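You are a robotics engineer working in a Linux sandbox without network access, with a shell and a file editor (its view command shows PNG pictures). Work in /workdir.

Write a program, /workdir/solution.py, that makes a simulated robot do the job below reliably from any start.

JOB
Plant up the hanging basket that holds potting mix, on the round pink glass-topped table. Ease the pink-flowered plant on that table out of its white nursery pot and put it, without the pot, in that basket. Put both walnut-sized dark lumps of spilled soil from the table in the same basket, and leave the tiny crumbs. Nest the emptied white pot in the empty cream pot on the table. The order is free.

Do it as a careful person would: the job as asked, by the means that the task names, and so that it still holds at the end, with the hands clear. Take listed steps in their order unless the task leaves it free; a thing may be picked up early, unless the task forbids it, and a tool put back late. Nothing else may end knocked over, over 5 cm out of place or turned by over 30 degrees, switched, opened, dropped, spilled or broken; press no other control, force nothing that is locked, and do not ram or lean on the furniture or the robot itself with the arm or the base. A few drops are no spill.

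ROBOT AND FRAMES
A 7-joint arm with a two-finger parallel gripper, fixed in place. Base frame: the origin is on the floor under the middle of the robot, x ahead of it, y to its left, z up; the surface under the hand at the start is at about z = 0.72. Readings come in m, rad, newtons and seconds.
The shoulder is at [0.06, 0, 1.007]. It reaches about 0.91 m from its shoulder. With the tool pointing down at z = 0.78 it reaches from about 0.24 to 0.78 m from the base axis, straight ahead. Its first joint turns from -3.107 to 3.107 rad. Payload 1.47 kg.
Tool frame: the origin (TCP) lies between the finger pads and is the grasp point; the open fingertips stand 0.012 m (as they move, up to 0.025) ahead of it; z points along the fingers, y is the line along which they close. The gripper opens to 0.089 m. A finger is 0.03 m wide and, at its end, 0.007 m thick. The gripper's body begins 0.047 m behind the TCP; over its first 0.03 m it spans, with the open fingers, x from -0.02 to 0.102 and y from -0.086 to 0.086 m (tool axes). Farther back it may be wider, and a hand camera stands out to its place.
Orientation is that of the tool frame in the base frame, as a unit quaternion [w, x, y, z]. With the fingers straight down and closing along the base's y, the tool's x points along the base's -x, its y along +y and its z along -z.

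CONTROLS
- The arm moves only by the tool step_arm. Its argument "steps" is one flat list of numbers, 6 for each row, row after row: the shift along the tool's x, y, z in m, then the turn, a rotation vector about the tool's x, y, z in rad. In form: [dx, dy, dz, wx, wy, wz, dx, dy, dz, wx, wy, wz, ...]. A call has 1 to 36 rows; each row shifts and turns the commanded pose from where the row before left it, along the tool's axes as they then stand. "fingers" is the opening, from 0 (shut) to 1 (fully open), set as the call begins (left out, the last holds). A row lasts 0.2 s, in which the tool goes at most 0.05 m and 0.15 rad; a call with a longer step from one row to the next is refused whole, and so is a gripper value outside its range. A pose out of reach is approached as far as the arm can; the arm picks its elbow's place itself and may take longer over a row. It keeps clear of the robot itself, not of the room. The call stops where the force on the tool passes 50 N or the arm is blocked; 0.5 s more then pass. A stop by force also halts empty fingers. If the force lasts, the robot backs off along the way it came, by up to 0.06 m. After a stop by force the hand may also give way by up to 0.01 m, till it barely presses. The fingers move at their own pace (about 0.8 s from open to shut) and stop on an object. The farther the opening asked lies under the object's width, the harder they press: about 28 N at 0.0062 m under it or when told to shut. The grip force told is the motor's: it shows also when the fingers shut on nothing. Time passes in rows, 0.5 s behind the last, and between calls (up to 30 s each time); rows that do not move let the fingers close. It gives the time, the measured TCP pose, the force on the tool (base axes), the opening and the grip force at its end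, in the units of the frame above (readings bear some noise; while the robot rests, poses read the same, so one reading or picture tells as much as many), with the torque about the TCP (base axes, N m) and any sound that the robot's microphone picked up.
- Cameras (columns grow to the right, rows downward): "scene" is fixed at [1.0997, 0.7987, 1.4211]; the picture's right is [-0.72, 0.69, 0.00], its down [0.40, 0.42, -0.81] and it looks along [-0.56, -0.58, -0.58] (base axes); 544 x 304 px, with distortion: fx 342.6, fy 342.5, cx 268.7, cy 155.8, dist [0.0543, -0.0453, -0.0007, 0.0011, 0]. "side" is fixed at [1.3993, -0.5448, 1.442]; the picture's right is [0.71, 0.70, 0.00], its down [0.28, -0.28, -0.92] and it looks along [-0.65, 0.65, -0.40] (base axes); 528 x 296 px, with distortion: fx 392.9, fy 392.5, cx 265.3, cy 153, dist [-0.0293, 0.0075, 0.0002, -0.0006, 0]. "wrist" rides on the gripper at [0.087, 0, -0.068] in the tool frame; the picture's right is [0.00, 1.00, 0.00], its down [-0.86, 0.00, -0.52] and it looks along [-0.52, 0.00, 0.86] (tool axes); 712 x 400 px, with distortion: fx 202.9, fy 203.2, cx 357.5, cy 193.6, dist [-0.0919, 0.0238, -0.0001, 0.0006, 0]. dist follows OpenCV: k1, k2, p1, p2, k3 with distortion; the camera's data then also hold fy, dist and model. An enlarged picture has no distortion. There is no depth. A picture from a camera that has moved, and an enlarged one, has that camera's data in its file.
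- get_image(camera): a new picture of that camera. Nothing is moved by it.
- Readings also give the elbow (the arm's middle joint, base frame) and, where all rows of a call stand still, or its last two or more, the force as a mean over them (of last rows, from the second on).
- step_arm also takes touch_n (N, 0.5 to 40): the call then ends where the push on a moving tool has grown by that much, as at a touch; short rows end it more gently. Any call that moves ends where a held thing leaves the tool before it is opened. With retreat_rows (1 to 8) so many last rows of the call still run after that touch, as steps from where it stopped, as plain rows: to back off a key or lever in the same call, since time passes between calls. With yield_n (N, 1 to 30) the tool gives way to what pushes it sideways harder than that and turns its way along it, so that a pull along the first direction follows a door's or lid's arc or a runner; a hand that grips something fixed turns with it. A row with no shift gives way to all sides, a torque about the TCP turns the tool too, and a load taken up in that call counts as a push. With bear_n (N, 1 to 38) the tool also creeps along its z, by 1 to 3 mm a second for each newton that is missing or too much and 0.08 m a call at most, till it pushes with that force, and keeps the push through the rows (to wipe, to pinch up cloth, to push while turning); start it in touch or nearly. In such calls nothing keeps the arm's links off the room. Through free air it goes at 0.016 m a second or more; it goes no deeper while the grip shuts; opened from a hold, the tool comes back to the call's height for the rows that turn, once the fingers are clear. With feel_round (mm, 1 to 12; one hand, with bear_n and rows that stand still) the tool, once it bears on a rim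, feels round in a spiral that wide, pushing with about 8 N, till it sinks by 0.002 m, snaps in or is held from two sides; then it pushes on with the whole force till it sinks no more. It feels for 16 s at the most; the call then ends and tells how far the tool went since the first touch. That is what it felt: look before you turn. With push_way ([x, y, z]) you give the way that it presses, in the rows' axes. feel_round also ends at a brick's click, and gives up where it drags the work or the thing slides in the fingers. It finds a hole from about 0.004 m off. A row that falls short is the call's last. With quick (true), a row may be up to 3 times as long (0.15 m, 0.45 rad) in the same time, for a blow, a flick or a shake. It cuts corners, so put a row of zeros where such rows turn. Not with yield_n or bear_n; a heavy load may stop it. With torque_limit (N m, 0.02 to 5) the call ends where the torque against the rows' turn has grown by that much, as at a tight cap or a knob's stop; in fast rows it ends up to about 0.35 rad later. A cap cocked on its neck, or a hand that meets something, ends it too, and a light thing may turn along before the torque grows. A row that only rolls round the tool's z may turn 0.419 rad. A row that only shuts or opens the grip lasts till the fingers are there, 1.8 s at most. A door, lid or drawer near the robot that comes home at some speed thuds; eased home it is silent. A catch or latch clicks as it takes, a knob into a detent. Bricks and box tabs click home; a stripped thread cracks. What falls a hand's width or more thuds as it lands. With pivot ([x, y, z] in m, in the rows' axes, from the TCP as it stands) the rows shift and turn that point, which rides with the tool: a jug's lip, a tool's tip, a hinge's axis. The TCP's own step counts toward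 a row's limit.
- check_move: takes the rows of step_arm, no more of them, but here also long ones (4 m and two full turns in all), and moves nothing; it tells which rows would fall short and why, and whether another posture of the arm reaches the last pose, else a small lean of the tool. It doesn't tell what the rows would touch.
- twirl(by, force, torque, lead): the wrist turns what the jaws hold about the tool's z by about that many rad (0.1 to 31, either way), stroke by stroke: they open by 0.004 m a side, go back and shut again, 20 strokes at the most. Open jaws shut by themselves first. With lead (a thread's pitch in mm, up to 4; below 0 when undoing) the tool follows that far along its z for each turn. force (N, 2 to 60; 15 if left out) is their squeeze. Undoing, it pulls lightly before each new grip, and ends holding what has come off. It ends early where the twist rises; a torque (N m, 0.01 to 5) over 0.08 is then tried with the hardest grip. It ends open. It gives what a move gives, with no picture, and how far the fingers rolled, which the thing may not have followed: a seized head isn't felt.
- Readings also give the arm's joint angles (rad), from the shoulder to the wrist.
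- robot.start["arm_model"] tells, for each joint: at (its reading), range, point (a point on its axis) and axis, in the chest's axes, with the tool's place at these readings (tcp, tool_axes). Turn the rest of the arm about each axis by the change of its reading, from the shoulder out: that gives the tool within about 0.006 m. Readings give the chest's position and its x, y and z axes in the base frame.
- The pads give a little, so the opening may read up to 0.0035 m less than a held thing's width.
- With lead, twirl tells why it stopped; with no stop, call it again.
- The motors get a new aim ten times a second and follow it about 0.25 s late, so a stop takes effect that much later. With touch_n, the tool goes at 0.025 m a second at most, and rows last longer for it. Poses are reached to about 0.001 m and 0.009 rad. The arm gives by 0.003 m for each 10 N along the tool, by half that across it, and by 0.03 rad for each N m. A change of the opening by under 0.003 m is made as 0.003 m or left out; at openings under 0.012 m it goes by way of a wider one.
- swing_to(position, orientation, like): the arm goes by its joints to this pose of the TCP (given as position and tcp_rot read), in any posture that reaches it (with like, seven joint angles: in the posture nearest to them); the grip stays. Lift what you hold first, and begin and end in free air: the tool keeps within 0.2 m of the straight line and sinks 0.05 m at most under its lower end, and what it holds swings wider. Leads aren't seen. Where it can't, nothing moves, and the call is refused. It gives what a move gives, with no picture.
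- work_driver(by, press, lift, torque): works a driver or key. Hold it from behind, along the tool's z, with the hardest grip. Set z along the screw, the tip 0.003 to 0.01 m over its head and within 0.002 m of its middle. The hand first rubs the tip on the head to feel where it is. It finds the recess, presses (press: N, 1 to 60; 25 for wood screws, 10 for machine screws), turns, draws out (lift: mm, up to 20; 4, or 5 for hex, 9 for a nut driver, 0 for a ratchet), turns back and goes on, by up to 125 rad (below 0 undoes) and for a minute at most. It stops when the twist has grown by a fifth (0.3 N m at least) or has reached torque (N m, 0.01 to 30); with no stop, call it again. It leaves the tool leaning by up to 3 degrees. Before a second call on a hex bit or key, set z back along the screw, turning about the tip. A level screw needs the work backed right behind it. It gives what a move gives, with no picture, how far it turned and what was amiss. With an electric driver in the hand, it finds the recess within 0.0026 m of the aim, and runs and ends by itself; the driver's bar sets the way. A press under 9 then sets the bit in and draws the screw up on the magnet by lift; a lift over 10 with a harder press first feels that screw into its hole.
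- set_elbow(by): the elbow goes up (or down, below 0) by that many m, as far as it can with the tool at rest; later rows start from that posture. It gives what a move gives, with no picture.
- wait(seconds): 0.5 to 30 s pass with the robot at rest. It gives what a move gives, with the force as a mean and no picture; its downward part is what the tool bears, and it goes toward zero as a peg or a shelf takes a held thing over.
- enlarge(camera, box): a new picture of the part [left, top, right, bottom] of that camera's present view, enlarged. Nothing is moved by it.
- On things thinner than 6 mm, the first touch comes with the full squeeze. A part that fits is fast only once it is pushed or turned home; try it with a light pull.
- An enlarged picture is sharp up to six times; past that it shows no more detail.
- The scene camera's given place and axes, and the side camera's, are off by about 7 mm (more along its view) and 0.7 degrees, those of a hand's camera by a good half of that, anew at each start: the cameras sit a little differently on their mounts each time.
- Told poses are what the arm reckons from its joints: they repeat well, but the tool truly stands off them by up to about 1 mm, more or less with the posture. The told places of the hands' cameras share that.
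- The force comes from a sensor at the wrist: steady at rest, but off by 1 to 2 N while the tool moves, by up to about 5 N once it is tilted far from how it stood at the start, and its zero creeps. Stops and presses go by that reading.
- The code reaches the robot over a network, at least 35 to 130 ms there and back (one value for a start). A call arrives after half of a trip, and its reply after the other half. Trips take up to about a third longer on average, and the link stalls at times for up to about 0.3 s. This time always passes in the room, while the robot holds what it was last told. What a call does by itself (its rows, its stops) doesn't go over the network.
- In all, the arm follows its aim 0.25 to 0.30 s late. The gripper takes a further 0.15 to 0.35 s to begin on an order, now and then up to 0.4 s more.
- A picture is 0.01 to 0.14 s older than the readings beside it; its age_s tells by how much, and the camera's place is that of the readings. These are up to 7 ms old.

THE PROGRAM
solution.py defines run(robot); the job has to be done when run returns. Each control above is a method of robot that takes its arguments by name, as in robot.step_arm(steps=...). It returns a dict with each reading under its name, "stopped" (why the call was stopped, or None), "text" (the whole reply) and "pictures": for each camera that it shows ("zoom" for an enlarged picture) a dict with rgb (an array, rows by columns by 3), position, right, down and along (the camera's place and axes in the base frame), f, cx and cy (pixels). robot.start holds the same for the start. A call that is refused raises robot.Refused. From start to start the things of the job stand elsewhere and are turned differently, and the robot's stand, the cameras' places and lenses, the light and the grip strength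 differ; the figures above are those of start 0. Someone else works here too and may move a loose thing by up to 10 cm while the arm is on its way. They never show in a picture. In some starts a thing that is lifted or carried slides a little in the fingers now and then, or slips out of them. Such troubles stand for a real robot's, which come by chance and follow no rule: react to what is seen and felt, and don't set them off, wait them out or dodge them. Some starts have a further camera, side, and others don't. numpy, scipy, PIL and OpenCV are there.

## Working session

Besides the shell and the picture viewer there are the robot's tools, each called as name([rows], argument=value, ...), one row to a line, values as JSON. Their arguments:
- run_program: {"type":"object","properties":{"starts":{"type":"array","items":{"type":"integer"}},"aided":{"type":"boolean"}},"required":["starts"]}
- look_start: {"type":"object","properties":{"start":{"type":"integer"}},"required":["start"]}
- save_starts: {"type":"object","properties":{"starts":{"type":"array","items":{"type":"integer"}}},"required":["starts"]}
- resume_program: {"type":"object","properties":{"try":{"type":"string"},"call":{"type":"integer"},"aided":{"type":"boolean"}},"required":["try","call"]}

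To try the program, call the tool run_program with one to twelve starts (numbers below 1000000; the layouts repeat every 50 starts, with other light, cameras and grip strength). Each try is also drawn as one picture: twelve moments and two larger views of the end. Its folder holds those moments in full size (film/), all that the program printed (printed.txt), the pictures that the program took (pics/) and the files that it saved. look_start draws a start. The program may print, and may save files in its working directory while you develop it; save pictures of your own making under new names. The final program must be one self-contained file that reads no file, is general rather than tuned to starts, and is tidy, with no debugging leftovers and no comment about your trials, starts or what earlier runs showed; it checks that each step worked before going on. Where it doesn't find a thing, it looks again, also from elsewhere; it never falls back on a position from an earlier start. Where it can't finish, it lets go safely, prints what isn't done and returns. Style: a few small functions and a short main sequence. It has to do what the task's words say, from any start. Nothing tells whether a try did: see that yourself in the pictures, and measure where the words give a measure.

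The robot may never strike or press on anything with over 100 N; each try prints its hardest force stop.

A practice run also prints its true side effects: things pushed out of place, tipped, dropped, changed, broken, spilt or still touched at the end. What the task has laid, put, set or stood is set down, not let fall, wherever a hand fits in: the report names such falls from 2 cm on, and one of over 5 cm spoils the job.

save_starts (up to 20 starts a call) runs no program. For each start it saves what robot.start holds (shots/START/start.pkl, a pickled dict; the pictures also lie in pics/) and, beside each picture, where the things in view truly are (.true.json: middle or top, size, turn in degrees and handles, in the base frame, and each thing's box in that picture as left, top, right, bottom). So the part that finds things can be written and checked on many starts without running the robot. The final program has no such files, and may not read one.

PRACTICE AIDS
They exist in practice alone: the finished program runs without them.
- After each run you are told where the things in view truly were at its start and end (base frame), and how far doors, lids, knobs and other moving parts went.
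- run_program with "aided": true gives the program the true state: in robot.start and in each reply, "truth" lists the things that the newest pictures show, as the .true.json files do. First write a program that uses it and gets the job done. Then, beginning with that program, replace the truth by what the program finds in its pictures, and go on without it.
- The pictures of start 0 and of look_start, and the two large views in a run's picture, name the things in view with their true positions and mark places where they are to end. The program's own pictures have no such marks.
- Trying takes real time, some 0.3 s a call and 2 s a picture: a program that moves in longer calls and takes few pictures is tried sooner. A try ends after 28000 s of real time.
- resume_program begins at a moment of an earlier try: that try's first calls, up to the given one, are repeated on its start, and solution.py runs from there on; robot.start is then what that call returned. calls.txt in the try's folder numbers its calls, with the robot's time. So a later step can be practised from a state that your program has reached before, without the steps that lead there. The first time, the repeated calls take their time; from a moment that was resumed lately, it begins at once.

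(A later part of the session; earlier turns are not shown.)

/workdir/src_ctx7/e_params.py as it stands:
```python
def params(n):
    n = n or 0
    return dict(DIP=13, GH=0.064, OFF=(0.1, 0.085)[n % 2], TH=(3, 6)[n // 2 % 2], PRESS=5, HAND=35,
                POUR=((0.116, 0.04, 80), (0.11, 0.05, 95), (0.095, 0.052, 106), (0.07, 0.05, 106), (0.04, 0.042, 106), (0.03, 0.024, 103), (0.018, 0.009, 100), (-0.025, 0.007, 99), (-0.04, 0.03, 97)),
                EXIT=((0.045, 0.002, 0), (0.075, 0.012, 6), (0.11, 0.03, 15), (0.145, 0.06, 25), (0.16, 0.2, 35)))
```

```bash
cd /workdir/src && cat b_view.py
```

```text
# ---------------------------------------------------------------- pictures

def solid(*circles):
    """Points on circles (radius, height) about a thing's axis; their hull is its shape."""
    return np.array([radius * heading(angle) + height * UP
                     for radius, height in circles for angle in range(0, 360, 12)])


POT = solid((POT_FOOT, 0), (POT_RIM, POT_HEIGHT))
BALL = solid((BALL_FOOT + 0.002, 0.001), (BALL_TOP, BALL_HEIGHT - 0.002))
LEAVES = solid((0.11, 0.135), (0.115, 0.18), (0.07, 0.235))
BASKET = solid((0.11, 0), (0.165, 0.08), (BASKET_RIM, BASKET_HEIGHT))


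def placed(shape, foot, axes=np.eye(3)):
    return foot + shape @ axes.T


def ramp(values, middle, softness):
    return np.clip((values - middle) / softness, -1, 1)


def hand_parts(width):
    """Corner points, in the tool frame, of the parts of the hand that its camera sees."""
    y, tip = width / 2, 0.027 - 0.012 * (width / OPEN) ** 2
    boxes = [((y - 0.003, y + 0.013), (-0.03, tip)), ((y - 0.008, y + 0.034), (-0.07, tip - 0.038)),
             ((0, 0.08), (-0.08, -0.042))]
    return [np.array([(x, side * y, z) for x in (-0.02, 0.019) for y in ys for z in zs])
            for ys, zs in boxes for side in (1, -1)]


class View:
    """A picture with its camera. Its colours are kept as brightness, redness and yellowness."""

    def __init__(self, picture):
        self.origin = np.array(picture["position"])
        self.axes = np.array([picture["right"], picture["down"], picture["along"]])
        self.focal = np.array([picture["f"], picture.get("fy", picture["f"])])
        self.centre = np.array([picture["cx"], picture["cy"]])
        self.distortion = np.array(picture.get("dist", np.zeros(5)))
        self.size = picture["rgb"].shape[:2]
        r, g, b = np.log(cv2.GaussianBlur(picture["rgb"].astype(np.float32), (0, 0), 1.2) + 8).transpose(2, 0, 1)
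        self.colours = np.array([(r + g + b) / 3, r - g, g - b])
        self.pink = (r - g > 0.35) & (g - b < -0.08)

    def pixels(self, points):
        local = (points - self.origin) @ self.axes.T
        xy = local[..., :2] / np.maximum(local[..., 2:], 0.002)
        r2 = np.minimum((xy ** 2).sum(axis=-1, keepdims=True), ((self.centre / self.focal) ** 2).sum())
        k1, k2 = self.distortion[:2]
        return np.clip(self.centre + self.focal * xy * (1 + k1 * r2 + k2 * r2 ** 2), -9000, 9000)

    def sample(self, image, points):
        return cv2.remap(image.astype(np.float32), self.pixels(points).astype(np.float32), None, cv2.INTER_LINEAR)

    def outline(self, points):
        """The window of the picture that the hull of the points lies in, and its mask there."""
        hull = cv2.convexHull(np.round(16 * self.pixels(points)).astype(np.int32))[:, 0]
        low = np.clip(hull.min(axis=0) // 16, 0, np.array(self.size[::-1]) - 1)
        high = np.clip(hull.max(axis=0) // 16 + 2, low + 1, self.size[::-1])
        mask = cv2.fillConvexPoly(np.zeros((high - low)[::-1], np.uint8), hull - 16 * low, 1, shift=4)
        return (slice(low[1], high[1]), slice(low[0], high[0])), mask.astype(bool)

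    def region(self, hulls):
        covered = np.zeros(self.size, bool)
        for window, mask in map(self.outline, hulls):
            covered[window] |= mask
        return covered

    def classify(self, table, hand):
        """Maps of how much each pixel speaks for (1) or against (-1) pots, soil, leaves and basket."""
        camera = np.array([[self.focal[0], 0, self.centre[0]], [0, self.focal[1], self.centre[1]], [0, 0, 1]])
        grid = np.indices(self.size)[::-1].reshape(2, -1).T.astype(float)
        xy = cv2.undistortPoints(grid[:, None], camera, self.distortion)[:, 0]
        rays = (np.c_[xy, np.ones(len(xy))] @ self.axes).reshape(*self.size, 3)
        ground = self.origin + rays * (TABLE - self.origin[2]) / np.minimum(rays[..., 2:], -1e-3)
        reach = np.linalg.norm(ground - table, axis=2)
        free = ~self.region(hand)
        bright, red, yellow = self.colours
        grey = free & (reach < GLASS) & (np.abs(red - 0.06) < 0.15) & (np.abs(yellow) < 0.1)
        grey = grey if grey.sum() > 200 else free
        glass = grey & (np.abs(bright - np.percentile(bright[grey], 35)) < 0.25)
        bright, red, yellow = self.colours - np.median(self.colours[:, glass], axis=1)[:, None, None]
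        green = (red < -0.12) & (yellow > 0.12)
        flowers = self.pink & (np.abs(reach - TABLE_RIM) > 0.03)
        plain = free & (cv2.dilate((green | flowers).astype(np.uint8), np.ones((3, 3))) == 0)
        pale = np.maximum(ramp(bright, 0.5, 0.2), np.minimum(ramp(bright, 0.1, 0.1), ramp(yellow, 0.1, 0.03)))
        floor = (reach > TABLE_RIM) & (yellow < 0.08) & (pale > 0)
        dull = (cv2.morphologyEx(bright, cv2.MORPH_OPEN, np.ones((9, 9))) < 0.55)
        self.maps = {
            "pot": np.where(self.pink, -1, pale) * (plain & ~floor),
            "clod": np.where(dull, ramp(yellow, 0.04, 0.025), -1) * (plain & (reach < TABLE_RIM + 0.02)),
            "ball": np.where(dull, np.minimum(ramp(yellow, 0.06, 0.03), ramp(red, 0, 0.03)), -1) * (plain & (bright > -0.5)),
            "leaves": np.where(green | flowers & (reach < GLASS), 1, -0.4) * free,
            "basket": np.where(bright < -0.3, 0, np.minimum(ramp(yellow, 0.1, 0.05), ramp(red, 0.06, 0.04))) * plain}
        return self


class Evidence:
    """What some views say about one kind of thing, with other known things blanked out."""

    def __init__(self, views, kind, others=()):
        self.layers = [(view, view.maps[kind] * ~view.region(others)) for view in views]

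    def votes(self, points):
        """The votes inside the outline of the points, and how many pixels that outline holds."""
        total, area = 0.0, 1
        for view, image in self.layers:
            window, mask = view.outline(points)
            total, area = total + image[window][mask].sum(), area + mask.sum()
        return total, area

    def score(self, points):
        return self.votes(points)[0]

    def share(self, points):
        return np.divide(*self.votes(points))


def climb(score, guesses, steps):
    """From the best of the guesses, step uphill with ever shorter steps."""
    best = np.array(max(guesses, key=score), float)
    value, steps = score(best), np.diag(steps)
    moves = [a + b for a in (*steps, *-steps) for b in (0 * a, *steps, *-steps) if a @ b == 0]
    for scale in 0.5 ** np.arange(5):
        for _ in range(20):
            top, move = max(((score(best + scale * move), move) for move in moves), key=lambda pair: pair[0])
            if top <= value:
                break
            value, best = top, best + scale * move
    return best


def places_around(middle, radius, step):
    span = np.arange(-int(radius / step), int(radius / step) + 1) * step
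    return [(middle[0] + x, middle[1] + y) for x in span for y in span if np.hypot(x, y) <= radius]


def flat_grid(middle, radius, step, z):
    span = np.arange(-radius, radius, step)
    x, y = np.meshgrid(middle[0] + span, middle[1] + span)
    return np.dstack([x, y, np.full_like(x, z)])


def ring_mean(image, inner, outer, step):
    """At each cell of a flat grid, the mean of the image over a ring round it."""
    span = np.arange(-int(outer / step), int(outer / step) + 1) * step
    distance = np.hypot(*np.meshgrid(span, span))
    ring = (inner <= distance) & (distance < outer)
    return cv2.filter2D(image, -1, ring / ring.sum())


def find_table(views):
    """The middle of the pink ring, and the share of the ring that was seen."""
    grid = flat_grid((0, 0), 1.2, 0.004, TABLE)
    pink = sum(view.sample(view.pink, grid) for view in views) / len(views)
    fit = sum(sign * ring_mean(pink, TABLE_RIM + a, TABLE_RIM + b, 0.004)
              for sign, a, b in ((1, -0.012, 0.012), (-0.5, -0.04, -0.02), (-0.5, 0.02, 0.04)))
    return grid[np.unravel_index(fit.argmax(), fit.shape)], fit.max()


def find_upright(evidence, shape, middle, radius, z=TABLE):
    """The foot of the best fitting upright thing near the middle, and how well it fills its outline."""
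    def points(place):
        return placed(shape, at_height(place, z))

    place = climb(lambda place: evidence.score(points(place)), places_around(middle, radius, 0.02), (0.008, 0.008))
    return at_height(place, z), evidence.share(points(place))


def find_clods(evidence, table):
    """The places of walnut-sized brown patches with bare glass round them, the clearest first."""
    grid = flat_grid(table, TABLE_RIM + 0.04, 0.002, TABLE + 0.015)
    layers = [view.sample(image, grid) for view, image in evidence.layers]
    say = np.maximum(sum(np.abs(layer) for layer in layers), 1)
    brown = sum(layers) / say
    inside = ring_mean(brown, 0, 0.015, 0.002)
    around = ring_mean(brown, 0.03, 0.04, 0.002)
    fit = np.where((inside > 0.45) & (around < -0.15), inside - around, 0)
    fit[np.linalg.norm(grid[..., :2] - table[:2], axis=2) > TABLE_RIM] = 0
    clods = []
    while fit.max() > 1:
        peak = grid[np.unravel_index(fit.argmax(), fit.shape)]
        distance = np.linalg.norm(grid - peak, axis=2)
        clods.append(grid[(distance < 0.027) & (brown > 0)].mean(axis=0))
        fit[distance < 0.032] = 0
    return clods


def clod_width(evidence, clod, across):
    """The extent of a clod in the given level direction, from one close view."""
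    (view, image), = evidence.layers
    grid = flat_grid(clod, 0.032, 0.0005, clod[2])
    brown = (view.sample(image, grid) > 0) & (np.linalg.norm(grid - clod, axis=2) < 0.03)
    return np.ptp(np.percentile(grid[brown] @ across, (0.5, 99.5)))


def find_lying(evidence, shape, tilt, middle, radius, azimuths=range(0, 360, 30)):
    """Foot and axes of the best fitting thing that lies tipped on the edge of its foot."""
    edge, height = np.hypot(*shape[0, :2]), shape[-1, 2]

    def pose(x, y, azimuth):
        axes = leaning(azimuth, tilt)
        return at_height((x, y) - height / 2 * axes[:2, 2], TABLE + edge * np.sin(np.radians(tilt))), axes

    def score(values):
        return evidence.score(placed(shape, *pose(*values)))

    places = places_around(middle, radius, 0.025)
    fits = [climb(score, [(*place, azimuth) for place in places], (0.008, 0.008, 8)) for azimuth in azimuths]
    foot, axes = pose(*max(fits, key=score))
    return foot, axes, evidence.share(placed(shape, foot, axes))


def find_branch(evidence, foot, axes):
    """The angle of the trailing branch round the lying plant, from the top towards its left."""
    def fullness(angle):
        side = turn(UP, -angle) @ [-0.1, 0, 0]
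        return evidence.share(placed(side + solid((0.018, 0.06), (0.018, 0.095)), foot, axes))

    angles = np.arange(-120, 121, 5)
    shares = np.convolve([fullness(angle) for angle in angles], np.ones(5) / 5, "same")
    return angles[shares.argmax()]
```

```bash
cd /workdir/src && cat c_task.py e_params.py
```

```text
# ---------------------------------------------------------------- what is where

class Job:
    """The arm, and where the things were last seen. A thing's place is the middle of its foot."""

    def __init__(self, robot):
        self.robot, self.arm = robot, Arm(robot)
        self.table, _ = find_table([View(picture) for picture in robot.start["pictures"].values()])
        self.basket = self.ahead = self.lane = self.plant = None
        self.pots, self.clods = {}, []

    def spot(self, distance, angle):
        """A place on the table, by its distance from the middle and its angle from the basket."""
        return self.table + distance * heading(self.ahead + angle)

    def hulls(self, *but):
        things = {"basket": [placed(1.03 * BASKET, self.basket)]}
        things.update({name: [placed(1.12 * POT, foot - 0.01 * UP)] for name, foot in self.pots.items()})
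        if self.plant:
            things["plant"] = [placed(1.1 * BALL, *self.plant)]
        return [hull for name, hulls in things.items() if name not in but for hull in hulls]

    def obstacles(self, *but):
        rings = [(self.basket, *ring) for ring in ((0.165, 0.192, 0.13, 0.157), (0.14, 0.175, 0.09, 0.13), (0, 0.15, 0, 0.06))]
        rings += [(foot, 0, *ring) for name, foot in self.pots.items() if name not in but
                  for ring in ((0.046, 0, 0.07), (POT_RIM, 0.07, POT_HEIGHT + foot[2] - TABLE))]
        foot, axes = self.plant
        if axes[2, 2] < 0.8:
            return rings + [(foot + 0.17 * axes[:, 2], 0, 0.11, 0, 0.22), (foot + 0.055 * axes[:, 2], 0, 0.055, 0, 0.1)]
        return rings + [(foot, 0, radius, low + foot[2] - TABLE, high + foot[2] - TABLE)
                        for radius, low, high in ((0.085, 0.122, 0.25), (0.105, 0.135, 0.215), (0.125, 0.145, 0.18))]

    def view(self):
        self.arm.rest()
        picture = self.robot.get_image(camera="wrist")["pictures"]["wrist"]
        hand = [placed(part, self.arm.p, self.arm.R) for part in hand_parts(self.arm.width)]
        return View(picture).classify(self.table, hand)

    def look(self, see, target, back=0.04):
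        """View the target from one side after another, till `see` finds what it looks for."""
        views, first = [], np.sign(self.arm.joints[6])
        for angle in (80 * first, -80 * first, 180, 125, -125):
            azimuth = azimuth_of(target) + angle
            place = at_height(target - back * heading(azimuth), 0)
            place = unit(place) * np.clip(np.linalg.norm(place), 0.36, 0.66)
            self.arm.travel(at_height(place, 1.07), tool(azimuth), OPEN)
            views.append(self.view())
            if len(views) > 1 and see(views[-2:]):
                return
        raise Setback("it is not to be seen")

    def see_table(self, views):
        self.table, ring = find_table(views)
        self.basket, share = find_upright(Evidence(views, "basket"), BASKET, self.table, 0.26)
        self.ahead, self.lane = azimuth_of(self.basket - self.table), azimuth_of(self.basket) + 42
        self.pots, self.plant = {}, None
        return ring > 0.1 and share > 0.12 and self.see_potted(views) and self.see_pot(views, "cream", self.table, GLASS)

    def see_potted(self, views):
        foot, share = find_upright(Evidence(views, "leaves", self.hulls("white", "plant")), LEAVES, self.table, GLASS)
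        if not self.see_pot(views, "white", foot, 0.03, 0.025):
            self.pots["white"] = foot
        self.plant = (self.pots["white"], np.eye(3))
        return share > 0.25

    def see_pot(self, views, name, near, radius, least=0.4):
        others = self.hulls(name, *(["plant"] if self.plant and apart(self.plant[0], near) < 0.04 else []))
        foot, share = find_upright(Evidence(views, "pot", others), POT, near, radius, near[2])
        if share > least:
            self.pots[name] = foot
        return share > least

    def see_clods(self, views):
        self.clods = find_clods(Evidence(views, "clod", self.hulls()), self.table)
        return bool(self.clods)

    def see_ball(self, views):
        foot, axes, share = find_lying(Evidence(views, "ball", self.hulls("plant")), BALL, LYING, self.table, GLASS)
        if share < 0.45:
            return False
        self.plant = (foot, axes)
        self.branch = find_branch(Evidence(views, "leaves"), foot, axes)
        return True


def stand_clear(job):
    """Set down whatever is held, let go of it, and draw the hand back."""
    arm = job.arm
    if arm.holds():
        arm.lower(TABLE + 0.025, 2.5)
        arm.grip(arm.width + 0.015)
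    if arm.p[2] < TRAVEL - 0.05:
        arm.go(arm.p - 0.1 * arm.R[:, 2], step=0.012)


# ---------------------------------------------------------------- the lumps of soil

def grasp_clod(job, clod):
    arm = job.arm

    def way(azimuth, pitch):
        reach = 0.024 * np.cos(np.radians(pitch)) + 0.013 * np.sin(np.radians(abs(pitch)))
        return backed_off(at_height(clod, TABLE + 0.0025 + reach), tool(azimuth, pitch), (0.2, 0.15, 0.12, 0.09, 0.06, 0.03, 0))

    ways = [(abs(pitch) / 4, way(azimuth, pitch)) for azimuth in range(0, 360, 10) for pitch in range(-40, 41, 8)]
    top, *_, hover, _, (place, R) = best_way(arm, ways, 0.066, job.obstacles(), 0.014)
    arm.travel(*top, 0.066)
    arm.go(*hover)
    evidence = Evidence([job.view()], "clod", job.hulls())
    seen = [c for c in find_clods(evidence, job.table) if apart(c, clod) < 0.014]
    if not seen:
        raise Setback("the lump is no longer there")
    place = at_height(seen[0], place[2])
    arm.go(place - 0.045 * R[:, 2], R)
    if arm.go(place, R, step=0.005, touch_n=3) and arm.p[2] > place[2] + 0.005:
        raise Setback("something is under the fingers")
    # Closing in small steps can jolt a lump apart, so each try starts again from wide open.
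    for width in clod_width(evidence, seen[0], R[:, 1]) - 0.001 - 0.002 * np.arange(8):
        arm.grip(width)
        if arm.squeeze > 3.5:
            return
        arm.grip(width + 0.018)
    raise Setback("missed the lump")


def carry_clod(job, angle):
    """Carry the lump low to the basket, over its rim, and down onto the mix."""
    arm = job.arm
    R, low = arm.R, at_height(arm.p, TABLE + 0.065)
    across = at_height(job.spot(0.11, 205), low[2]) - low
    ways = [(-s, [(low + t * across, R) for t in np.linspace(0, s, 6)] + [(low + s * across + rise * UP, R) for rise in (0.05, 0.1, 0.14)])
            for s in np.linspace(0, 1, 6)]
    arm.go(arm.p + 0.006 * UP, step=0.004)
    arm.follow(best_way(arm, ways, 0.05, job.obstacles(), 0.004), step=0.03)
    place = job.basket + 0.098 * heading(job.lane + angle)
    ways = [(abs(pitch) / 10 + abs(wrapped(azimuth - azimuth_of(-R[:, 0]))) / 100,
             [(at_height(place, z), tool(azimuth, pitch)) for z in (0.93, 0.88, 0.825)])
            for azimuth in range(0, 360, 15) for pitch in (0, 12, 24, -12, -24)]
    above, inside, _ = best_way(arm, ways, 0.055, job.obstacles(), 0.008)
    arm.go(at_height(job.spot(0.047, 228), 0.93), tool(azimuth_of(-R[:, 0])), step=0.03)
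    arm.follow([above, inside], step=0.03)
    if not arm.holds():
        raise Setback("the fingers are empty")
    for _ in range(2):
        arm.lower(0.8, 1.2)
        arm.rest(1)
    arm.grip(arm.width + 0.01)
    arm.go(*above)


def gather_clod(job):
    job.look(job.see_clods, job.table, 0.15)
    grasp_clod(job, max(job.clods[:2 - job.gathered], key=lambda clod: apart(clod, job.pots["white"])))
    try:
        carry_clod(job, 78 + 36 * job.gathered)
    except Slip:
        if apart(job.arm.p, job.basket) > 0.16:
            raise
    job.gathered += 1


# ---------------------------------------------------------------- unpotting

def side_grasp(forward, up, dip, roll, azimuth=0):
    """A grasp from the side, as the place and frame of the tool in the thing's own axes."""
    return forward * heading(azimuth) + up * UP, tool(azimuth, 90 - dip, roll)


def held(place, axes, grasp, point=(0, 0)):
    """The tool pose that brings a point (forward, up) of a held thing with these axes to a place."""
    offset, frame = grasp
    return place + axes @ (offset - [point[0], 0, point[1]]), axes @ frame


def grasp_potted(job):
    """Come in under the leaves, rolled so that the camera passes them, and take the pot's sides."""
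    arm, azimuth = job.arm, job.ahead + 74.6

    def pose(back, rise, dip, roll=0):
        return job.pots["white"] - back * heading(azimuth) + (0.038 + rise) * UP, tool(azimuth, 90 - dip, 180 + roll)

    def see_again(within):
        before = job.pots["white"]
        if not job.see_pot([job.view()], "white", before, 0.02, 0.2) or apart(before, job.pots["white"]) > within:
            arm.follow([pose(0.15, 0.03, 17, 50), pose(0.19, 0.12, 35, 25)], step=0.02)
            raise Setback("the plant is no longer there")

    arm.travel(*pose(0.19, 0.29, 90), 0)
    arm.follow([pose(0.19, 0.12, 35, 25), pose(0.15, 0.03, 17, 50)])
    see_again(0.03)
    arm.follow([pose(0.15, 0.03, 17, 50), pose(0.075, 0.005, 17, 50), pose(0.075, 0, 12)], step=0.02, sweep=0.08)
    see_again(0.012)
    arm.grip(OPEN)
    arm.go(*pose(0.03, 0, 12), step=0.004)
    arm.go(*pose(-0.01, 0, 12), step=0.0012)
    arm.grip(0.078)
    if not arm.holds():
        raise Setback("missed the pot")
    arm.go(arm.p + 0.02 * UP, step=0.01)


def pour(job):
    """Tip the pot till the leaves lie on the table, and draw it back off the root ball."""
    arm = job.arm
    grasp = side_grasp(-0.006, 0.036, 7.5, 180, HAND)
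    spot, azimuth = job.spot(0.267, 178.5), job.ahead + 9.6

    def tipped(s):
        return held(spot + 0.02 * UP, leaning(azimuth + (65 - HAND) * (1 - s), 5 + 53 * s), grasp, (POT_FOOT, 0))

    arm.go(*tipped(0), step=0.02, sweep=0.08)
    arm.follow([tipped(s) for s in np.linspace(0, 1, 9)[1:]])
    job.view()
    for along, rise, tilt in POUR:
        mouth = spot + along * heading(azimuth) + rise * UP
        arm.go(*held(mouth, leaning(azimuth, tilt), grasp, (POT_RIM, POT_HEIGHT)), step=0.004, sweep=0.04)
    job.view()
    job.plant = (spot + 0.03 * heading(azimuth) + 0.03 * UP, leaning(azimuth - 15, LYING))


def stand_pot(job):
    arm = job.arm
    grasp = side_grasp(-0.008, 0.04, 8, 180)
    spot, azimuth = job.spot(0.247, 214.8), job.ahead + 44.6
    u = heading(azimuth)
    arm.go(*held(spot + 0.15 * heading(azimuth + 135) + 0.07 * UP, leaning(azimuth - 25, 55) @ turn(UP, HAND * 0.7), grasp))
    arm.follow([held(spot - 0.03 * u + 0.03 * UP, leaning(azimuth, 4), grasp), held(spot + 0.02 * UP, leaning(azimuth, 4), grasp)])
    job.view()
    arm.lower(arm.p[2] - 0.035, 2)
    arm.grip(OPEN)
    start, R = arm.p, tool(azimuth, 72, 180)
    arm.go(start - 0.008 * u - 0.008 * UP, R, step=0.004)
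    arm.go(start - 0.09 * u - 0.008 * UP, R, step=0.008)
    arm.go(start - 0.12 * u + 0.2 * UP, tool(azimuth, 30, 180))
    job.pots["white"] = spot


def unpot(job):
    job.look(job.see_potted, job.table, 0.15)
    grasp_potted(job)
    pour(job)
    stand_pot(job)


# ---------------------------------------------------------------- moving empty pots

def rim_pose(foot, side, flip, rise):
    """The pinch on the wall of a pot at the given side, the pads parallel to the wall."""
    R = turn(heading(side + 90), 7) @ tool(side + 90 * flip)
    return foot + (POT_RIM - 0.0025) * heading(side) + (POT_HEIGHT - 0.002 + rise) * UP, R


def pinch_pot(job, name, target, turns):
    """Pinch a pot's rim at a side where the hand has room, here and at the target."""
    arm, foot = job.arm, job.pots[name]
    choices = [(side, flip, side + by) for side in range(0, 360, 15) for flip in (1, -1) for by in turns]
    ways = [(abs(other - side) / 30 + abs(wrapped(other - azimuth_of(-target))) / 60,
             [rim_pose(foot, side, flip, rise) for rise in (0.14, 0.07, 0.025, 0)]
             + [rim_pose(target, other, flip, rise) for rise in (0, 0.04, 0.11)]) for side, flip, other in choices]
    way = best_way(arm, ways, 0.03, job.obstacles("white", "cream"), 0.025)
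    arm.travel(*way[0], 0.032)
    arm.go(*way[2])
    if not job.see_pot([job.view()], name, foot, 0.02, 0.15) or apart(foot, job.pots[name]) > 0.015:
        raise Setback("the pot is no longer there")
    way[:4] = [(p + job.pots[name] - foot, R) for p, R in way[:4]]
    arm.go(*way[2])
    if arm.go(*way[3], step=0.005, touch_n=4):
        raise Setback("the fingers met the rim")
    arm.grip(0.012)
    arm.grip(0)
    if not arm.holds():
        arm.grip(0.03)
        raise Setback("missed the rim")
    return way[0], way[4], way[6]


def release_pot(job, name, foot):
    job.arm.grip(0.02)
    job.arm.go(job.arm.p - 0.1 * job.arm.R[:, 2])
    job.pots[name] = foot


def nest(job):
    arm = job.arm
    job.look(lambda views: job.see_pot(views, "white", job.pots["white"], 0.06)
             and job.see_pot(views, "cream", job.pots["cream"], 0.12), (job.pots["white"] + job.pots["cream"]) / 2)
    target = job.pots["cream"] + NESTED * UP
    lifted, home, above = pinch_pot(job, "white", target, (0, 30, -30, 60, -60))
    arm.go(*lifted, step=0.025)
    arm.go(*above, step=0.025, sweep=0.1)
    job.view()
    arm.go(home[0] + 0.04 * UP, home[1], step=0.015, touch_n=3)
    arm.lower(home[0][2] - 0.025, 3)
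    release_pot(job, "white", target)
    job.view()


# ---------------------------------------------------------------- planting

def grasp_ball(job):
    """Slide the open fingers along the lying root ball from its foot, leaning off the trailing branch."""
    arm = job.arm
    lean = -np.sign(job.branch) * np.clip(85 - abs(job.branch), 0, 38)

    def pose(forward, up):
        foot, axes = job.plant
        return held(foot, axes @ turn(UP, -lean), side_grasp(forward, up, DIP, 0))

    arm.travel(*pose(-0.11, 0.01), OPEN)
    foot, axes = job.plant
    evidence = Evidence([job.view()], "ball", job.hulls("plant"))
    seen, _, share = find_lying(evidence, BALL, LYING, foot + BALL_HEIGHT / 2 * axes[:, 2], 0, [azimuth_of(axes[:, 2])])
    if share < 0.4 or apart(seen, foot) > 0.015:
        raise Setback("the plant is no longer there")
    arm.go(*pose(-0.045, 0.012), step=0.015)
    arm.follow([pose(-0.005, 0.025), pose(-0.004, 0.045), pose(-0.004, GH + 0.008)], step=0.007)
    for width in np.arange(0.0798, 0.06, -0.0032):
        arm.grip(width)
        if arm.squeeze > 13:
            return
    raise Setback("missed the root ball")


def bed_in(job):
    """Right the plant, carry it over the basket, and work its root ball into the mix."""
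    arm, axis = job.arm, job.plant[1][:, 2]
    grasp = side_grasp(-0.004, GH, DIP, 0)
    spot = job.basket + OFF * heading(job.lane)

    def pose(place, z, lean, twist=0):
        return held(at_height(place, z), leaning(job.lane + twist, lean), grasp)

    start, R, hinge = arm.p, arm.R, unit(np.cross(axis, UP))
    arm.follow([(start + 0.1 * s * UP, turn(hinge, s * LYING) @ R) for s in np.linspace(0, 0.95, 16)[1:]])
    arm.go(*pose(arm.p, 0.905, 4), step=0.02)
    arm.go(*pose(spot, 0.905, 4), step=0.025)
    arm.go(*pose(spot, 0.85, 12), step=0.012, sweep=0.06)
    arm.rest()
    load = arm.force[2]
    for _ in range(2):
        arm.lower(pose(spot, 0.795, 12)[0][2], 3)
        arm.rest()
    z = arm.p[2] - pose(spot, 0, 12)[0][2]
    for lean in (12, 12, 11, 10, 8, 6):
        if z > 0.786 and arm.force[2] - load < 10:
            z -= 0.005
        arm.follow([pose(spot, z, lean, twist) for twist in (7, -7, 0)], sweep=0.07)
    job.plant = (at_height(spot, z), np.eye(3))
    start = arm.p
    arm.grip(OPEN)
    for back, rise, dip in EXIT:
        arm.go(start - back * heading(job.lane) + rise * UP, tool(job.lane, 90 - dip), step=0.007, sweep=0.05)


def plant_up(job):
    job.look(job.see_ball, job.plant[0] + 0.06 * job.plant[1][:, 2])
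    grasp_ball(job)
    bed_in(job)
    job.look(lambda views: True, job.basket, 0.1)


# ---------------------------------------------------------------- the job

def attempt(job, step, tries=4):
    for _ in range(tries):
        try:
            step(job)
            return True
        except Setback as why:
            print(f"{step.__name__}: {why}")
            stand_clear(job)
    return False


def main(robot):
    job = Job(robot)
    job.gathered = 0
    job.look(job.see_table, job.table, 0.15)
    for step in (gather_clod, gather_clod, unpot, nest, plant_up):
        if not attempt(job, step, 4 if step is gather_clod else 1) and step is not gather_clod:
            break
LYING, NESTED = 69, 0.036
def params(n):
    n = n or 0
    return dict(DIP=13, GH=0.064, OFF=0.075, HAND=35,
                POUR=((0.116, 0.04, 80), (0.11, 0.05, 95), (0.095, 0.052, 106), (0.07, 0.05, 106), (0.04, 0.042, 106), (0.03, 0.024, 103), (0.018, 0.009, 100), (-0.025, 0.007, 99), (-0.04, 0.03, 97)),
                EXIT=((0.04, 0.005, 24), (0.08, 0.025, 29), (0.1, 0.07, 37), (0.13, 0.13, 45), (0.16, 0.25, 50)))
CHEAT = True
```

```bash
cd /workdir; ls; cat b.sh; cat src/a_core.py
```

```text
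b.sh
ball.py
com.py
e1.py
e10.py
e11.py
e12.py
e13.py
e14.py
e15.py
e16.py
e17.py
e18.py
e19.py
e2.py
e20.py
e21.py
e22.py
e23.py
e24.py
e25.py
e26.py
e27.py
e28.py
e29.py
e3.py
e30.py
e31.py
e32.py
e33.py
e34.py
e35.py
e36.py
e37.py
e38.py
e39.py
e4.py
e40.py
e41.py
e42.py
e5.py
e6.py
e7.py
e8.py
e9.py
f.sh
hmap.py
kin1.py
kin2.py
kin3.py
lay.py
lib.py
mk.sh
ortho.py
pics
pics.py
place.py
pour.py
runs
shots
show.sh
solution.py
src
src_ctx7
st0.py
st1.py
st2.py
st3.py
st4.py
st5.py
st6.py
st7.py
start0
sum.sh
tools.py
trial.py
trial2.py
v
vt.py
#!/bin/bash
cd /workdir/src; cat "$@" > ../solution.py; python3 -m pyflakes ../solution.py 2>/dev/null | head; python3 -c "import ast;ast.parse(open('/workdir/solution.py').read())"
"""Plant up the hanging basket.

The foliage gives the fingers no hold, so the plant is unpotted as a gardener would: the pot is
tipped over the table and drawn off the root ball, which is then lifted by its sides.
"""
import cv2
import numpy as np
from scipy.spatial.transform import Rotation

UP = np.array([0.0, 0.0, 1.0])
TABLE = 0.72
OPEN = 0.089
POT_FOOT, POT_RIM, POT_HEIGHT = 0.0375, 0.0535, 0.122
BALL_FOOT, BALL_TOP, BALL_HEIGHT = 0.033, 0.0455, 0.105
BASKET_RIM, BASKET_HEIGHT = 0.187, 0.155
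GLASS, TABLE_RIM = 0.29, 0.306
TRAVEL = 1.04


class Setback(Exception):
    """A step did not work; it can be tried again after a new look."""


class Slip(Setback):
    """The held thing has left the fingers."""


# ---------------------------------------------------------------- geometry (angles in degrees)

def unit(v):
    return v / np.linalg.norm(v)


def heading(azimuth):
    return np.array([np.cos(np.radians(azimuth)), np.sin(np.radians(azimuth)), 0.0])


def azimuth_of(v):
    return np.degrees(np.arctan2(v[1], v[0]))


def wrapped(angle):
    return (angle + 180) % 360 - 180


def turn(axis, angle):
    return Rotation.from_rotvec(np.radians(angle) * np.asarray(axis, float)).as_matrix()


def at_height(p, z):
    return np.array([p[0], p[1], z])


def apart(a, b):
    return np.hypot(a[0] - b[0], a[1] - b[1])


def tool(azimuth, pitch=0.0, roll=0.0):
    """Fingers down, then raised by pitch towards the azimuth; the camera is behind or below."""
    return turn(UP, azimuth) @ turn([0, 1, 0], 180 - pitch) @ turn(UP, roll)


def leaning(azimuth, tilt):
    """A thing's axes (forward, left, own up) when it is tipped towards the azimuth."""
    return turn(UP, azimuth) @ turn([0, 1, 0], tilt)


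def rotation_vector(matrix):
    return Rotation.from_matrix(matrix).as_rotvec()


# ---------------------------------------------------------------- arm

class Kinematics:
    def __init__(self, start):
        model = start["arm_model"]
        self.zero = np.array(model["at"])
        self.limits = np.array(model["range"])
        self.points = np.array(model["point"]) + start["chest position"]
        self.axes = np.array([unit(np.array(a)) for a in model["axis"]])
        self.tcp = np.array(model["tcp"]) + start["chest position"]
        self.frame = Rotation.from_quat(np.roll(start["tcp_rot"], -1)).as_matrix()

    def forward(self, joints):
        R, t, points, axes = np.eye(3), np.zeros(3), [], []
        turns = Rotation.from_rotvec(self.axes * (joints - self.zero)[:, None]).as_matrix()
        for step, point, axis in zip(turns, self.points, self.axes):
            points.append(R @ point + t)
            axes.append(R @ axis)
            t, R = t + R @ (point - step @ point), R @ step
        return R @ self.tcp + t, R @ self.frame, np.array(points), np.array(axes)

    def solve(self, joints, p, R, rounds):
        joints, ease = np.array(joints, float), np.array([1, 1, 0.3, 1, 1, 1, 1])
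        for _ in range(rounds):
            now, frame, points, axes = self.forward(joints)
            error = np.r_[p - now, 0.3 * rotation_vector(R @ frame.T)]
            J = np.vstack([np.cross(axes, now - points).T, 0.3 * axes.T]) * ease
            step = ease * (J.T @ np.linalg.solve(J @ J.T + 1e-4 * np.eye(6), error))
            joints += step * min(1, 0.4 / max(np.abs(step).max(), 1e-9))
        return joints, np.linalg.norm(error)

    def posture(self, p, R):
        """The joint angles of the elbow-up arm at the pose, and how far it stays off the pose."""
        joints = np.array([np.arctan2(p[1], p[0]), 0.4, 0, 1.7, 0, 1.05, 0])
        joints[6] = swing_and_twist(self.forward(joints)[1], R)[1]
        joints, error = self.solve(joints, p, R, 16)
        joints[6] = np.radians(wrapped(np.degrees(joints[6])))
        return joints, error

    def reaches(self, p, R):
        joints, error = self.posture(p, R)
        room = np.minimum(joints - self.limits[:, 0], self.limits[:, 1] - joints)
        return error < 0.002 and room.min() > 0.15 and room[6] > 0.45 and joints[3] > 0.75


def swing_and_twist(R0, R1):
    """The turn from R0 to R1 as a swing of the tool's z and a twist about it (rad)."""
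    normal = np.cross(R0[:, 2], R1[:, 2])
    size = np.linalg.norm(normal)
    swing = normal / max(size, 1e-9) * np.arctan2(size, R0[:, 2] @ R1[:, 2])
    return swing, rotation_vector((Rotation.from_rotvec(swing).as_matrix() @ R0).T @ R1)[2]


class Arm:
    def __init__(self, robot):
        self.robot = robot
        self.kinematics = Kinematics(robot.start)
        self.read(robot.start)

    def read(self, reply):
        self.p = np.array(reply["position"])
        self.R = Rotation.from_quat(np.roll(reply["tcp_rot"], -1)).as_matrix()
        self.joints = np.array(reply["joint angles"])
        self.force = np.array(reply["ft_force"])
        self.torque = np.array(reply["wrist_torque"])
        self.width, self.squeeze = reply["grip_width"], reply["finger_force"]

    def way(self, poses, step, sweep):
        """Poses a short step apart, from here on; the wrist rolls the way that avoids its stop."""
        way, joints = [(self.p, self.R)], self.joints
        for p1, R1 in poses:
            p0, R0 = way[-1]
            swing, twist = swing_and_twist(R0, R1)

            def pose(s):
                swung = Rotation.from_rotvec(s * swing).as_matrix() @ R0
                return p0 + s * (p1 - p0), swung @ turn(UP, np.degrees(s * twist))

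            for s in np.linspace(0, 1, 7)[1:]:
                joints, _ = self.kinematics.solve(joints, *pose(s), 2)
            if abs(joints[6]) > np.pi + 0.1 and abs(twist) > 0.3:
                other_way = 2 * np.pi * np.sign(joints[6])
                twist, joints[6] = twist - other_way, joints[6] - other_way
            angle = np.hypot(np.linalg.norm(swing), twist)
            count = int(max(np.linalg.norm(p1 - p0) / step, angle / sweep)) + 1
            way += [pose(s) for s in np.linspace(0, 1, count + 1)[1:]]
        return way

    def off(self, pose):
        p, R = pose
        return np.linalg.norm(self.p - p) + 0.15 * np.linalg.norm(rotation_vector(self.R.T @ R))

    def follow(self, poses, step=0.04, sweep=0.13, **options):
        """Move through the poses. Returns whether a touch that was asked for ended the move."""
        way = self.way(poses, step, sweep)
        while len(way) > 1:
            rows = [np.r_[Ra.T @ (pb - pa), rotation_vector(Ra.T @ Rb)]
                    for (pa, Ra), (pb, Rb) in zip(way[:36], way[1:37])]
            reply = self.robot.step_arm(steps=np.ravel(rows).tolist(), **options)
            self.read(reply)
            stop, done = reply["stopped"] or "", len(rows)
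            if "touch_n" in options and "changed by" in stop:
                return True
            if "left the tool" in stop:
                self.rest()
                if not self.holds():
                    raise Slip("it slipped out of the fingers")
                nearest = min(range(done + 1), key=lambda k: self.off(way[k]))
                way = self.way(way[min(nearest + 1, len(way) - 1):], 1.1 * step, 1.1 * sweep)
            elif stop:
                raise Setback(stop)
            else:
                way = way[done:]
        if self.off(poses[-1]) > 0.02:
            raise Setback("the arm fell short")
        return False

    def go(self, p, R=None, **options):
        return self.follow([(np.array(p), self.R if R is None else R)], **options)

    def lower(self, z, force):
        """Go straight down till something is felt, to the height z at most."""
        return self.go(at_height(self.p, z), step=0.004, touch_n=force)

    def grip(self, width):
        before = self.width
        self.read(self.robot.step_arm(steps=[0.0] * 6, fingers=float(np.clip(width / OPEN, 0, 1))))
        if abs(self.width - before) < 0.0015 < abs(self.width - width):
            self.rest()

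    def holds(self):
        return self.squeeze > 1.2 and self.width > 0.002

    def rest(self, seconds=0.5):
        self.read(self.robot.wait(seconds=seconds))

    def travel(self, p, R, opening):
        """With the hand empty: rise above everything on the table, cross over, and come down."""
        def above(place):
            return at_height(place * min(1, 0.66 / np.hypot(*place[:2])), max(TRAVEL, p[2]))

        if self.p[2] < TRAVEL - 0.02:
            self.go(above(self.p))
        self.go(above(p), R, fingers=opening / OPEN)
        if abs(self.joints[2]) > 1.3:
            self.read(self.robot.swing_to(position=self.p.tolist(), like=self.kinematics.posture(self.p, R)[0].tolist(),
                                          orientation=np.roll(Rotation.from_matrix(R).as_quat(), 1).tolist()))
        if self.off((p, R)) > 0.005:
            self.go(p, R)


# ---------------------------------------------------------------- room for the hand

def hand_balls(width):
    """Balls (x, y, z, radius in the tool frame) that cover the hand and its camera."""
    y = width / 2
    pairs = [(0, y, 0.003, 0.016), (0, y + 0.015, -0.03, 0.02), (0, 0.03 + 0.8 * y, -0.06, 0.021)]
    return np.array(pairs + [(x, -y, z, r) for x, y, z, r in pairs] + [
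        (0, 0, -0.065, 0.03), (0, 0, -0.11, 0.055), (0, 0, -0.16, 0.055), (0, 0, -0.21, 0.055),
        (0.05, 0, -0.085, 0.018), (0.087, 0, -0.075, 0.022)])


def clearance(poses, width, obstacles):
    """The least gap between the hand and upright rings (middle, radii from-to, heights from-to)."""
    balls = hand_balls(width)
    points = np.vstack([p + balls[:, :3] @ R.T for p, R in poses])
    radii, gap = np.tile(balls[:, 3], len(poses)), np.inf
    for middle, inner, outer, low, high in obstacles:
        r, z = np.linalg.norm(points[:, :2] - middle[:2], axis=1), points[:, 2] - TABLE
        out = np.array([np.maximum(inner - r if inner else -1, r - outer), np.maximum(low - z, z - high)])
        distance = np.linalg.norm(np.maximum(out, 0), axis=0) + np.minimum(out.max(axis=0), 0)
        gap = min(gap, (distance - radii).min())
    return gap


def best_way(arm, ways, width, obstacles, enough=0.015):
    """Of (cost, poses) pairs, the reachable poses with the most room and then the least cost."""
    def rank(way):
        return way[0] - 1000 * min(clearance(way[1], width, obstacles), enough)

    for _, poses in sorted(ways, key=rank):
        if all(arm.kinematics.reaches(*pose) for pose in (poses[0], poses[-1])):
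            return poses
    raise Setback("out of reach")


def backed_off(p, R, distances):
    return [(p - d * R[:, 2], R) for d in distances]
```

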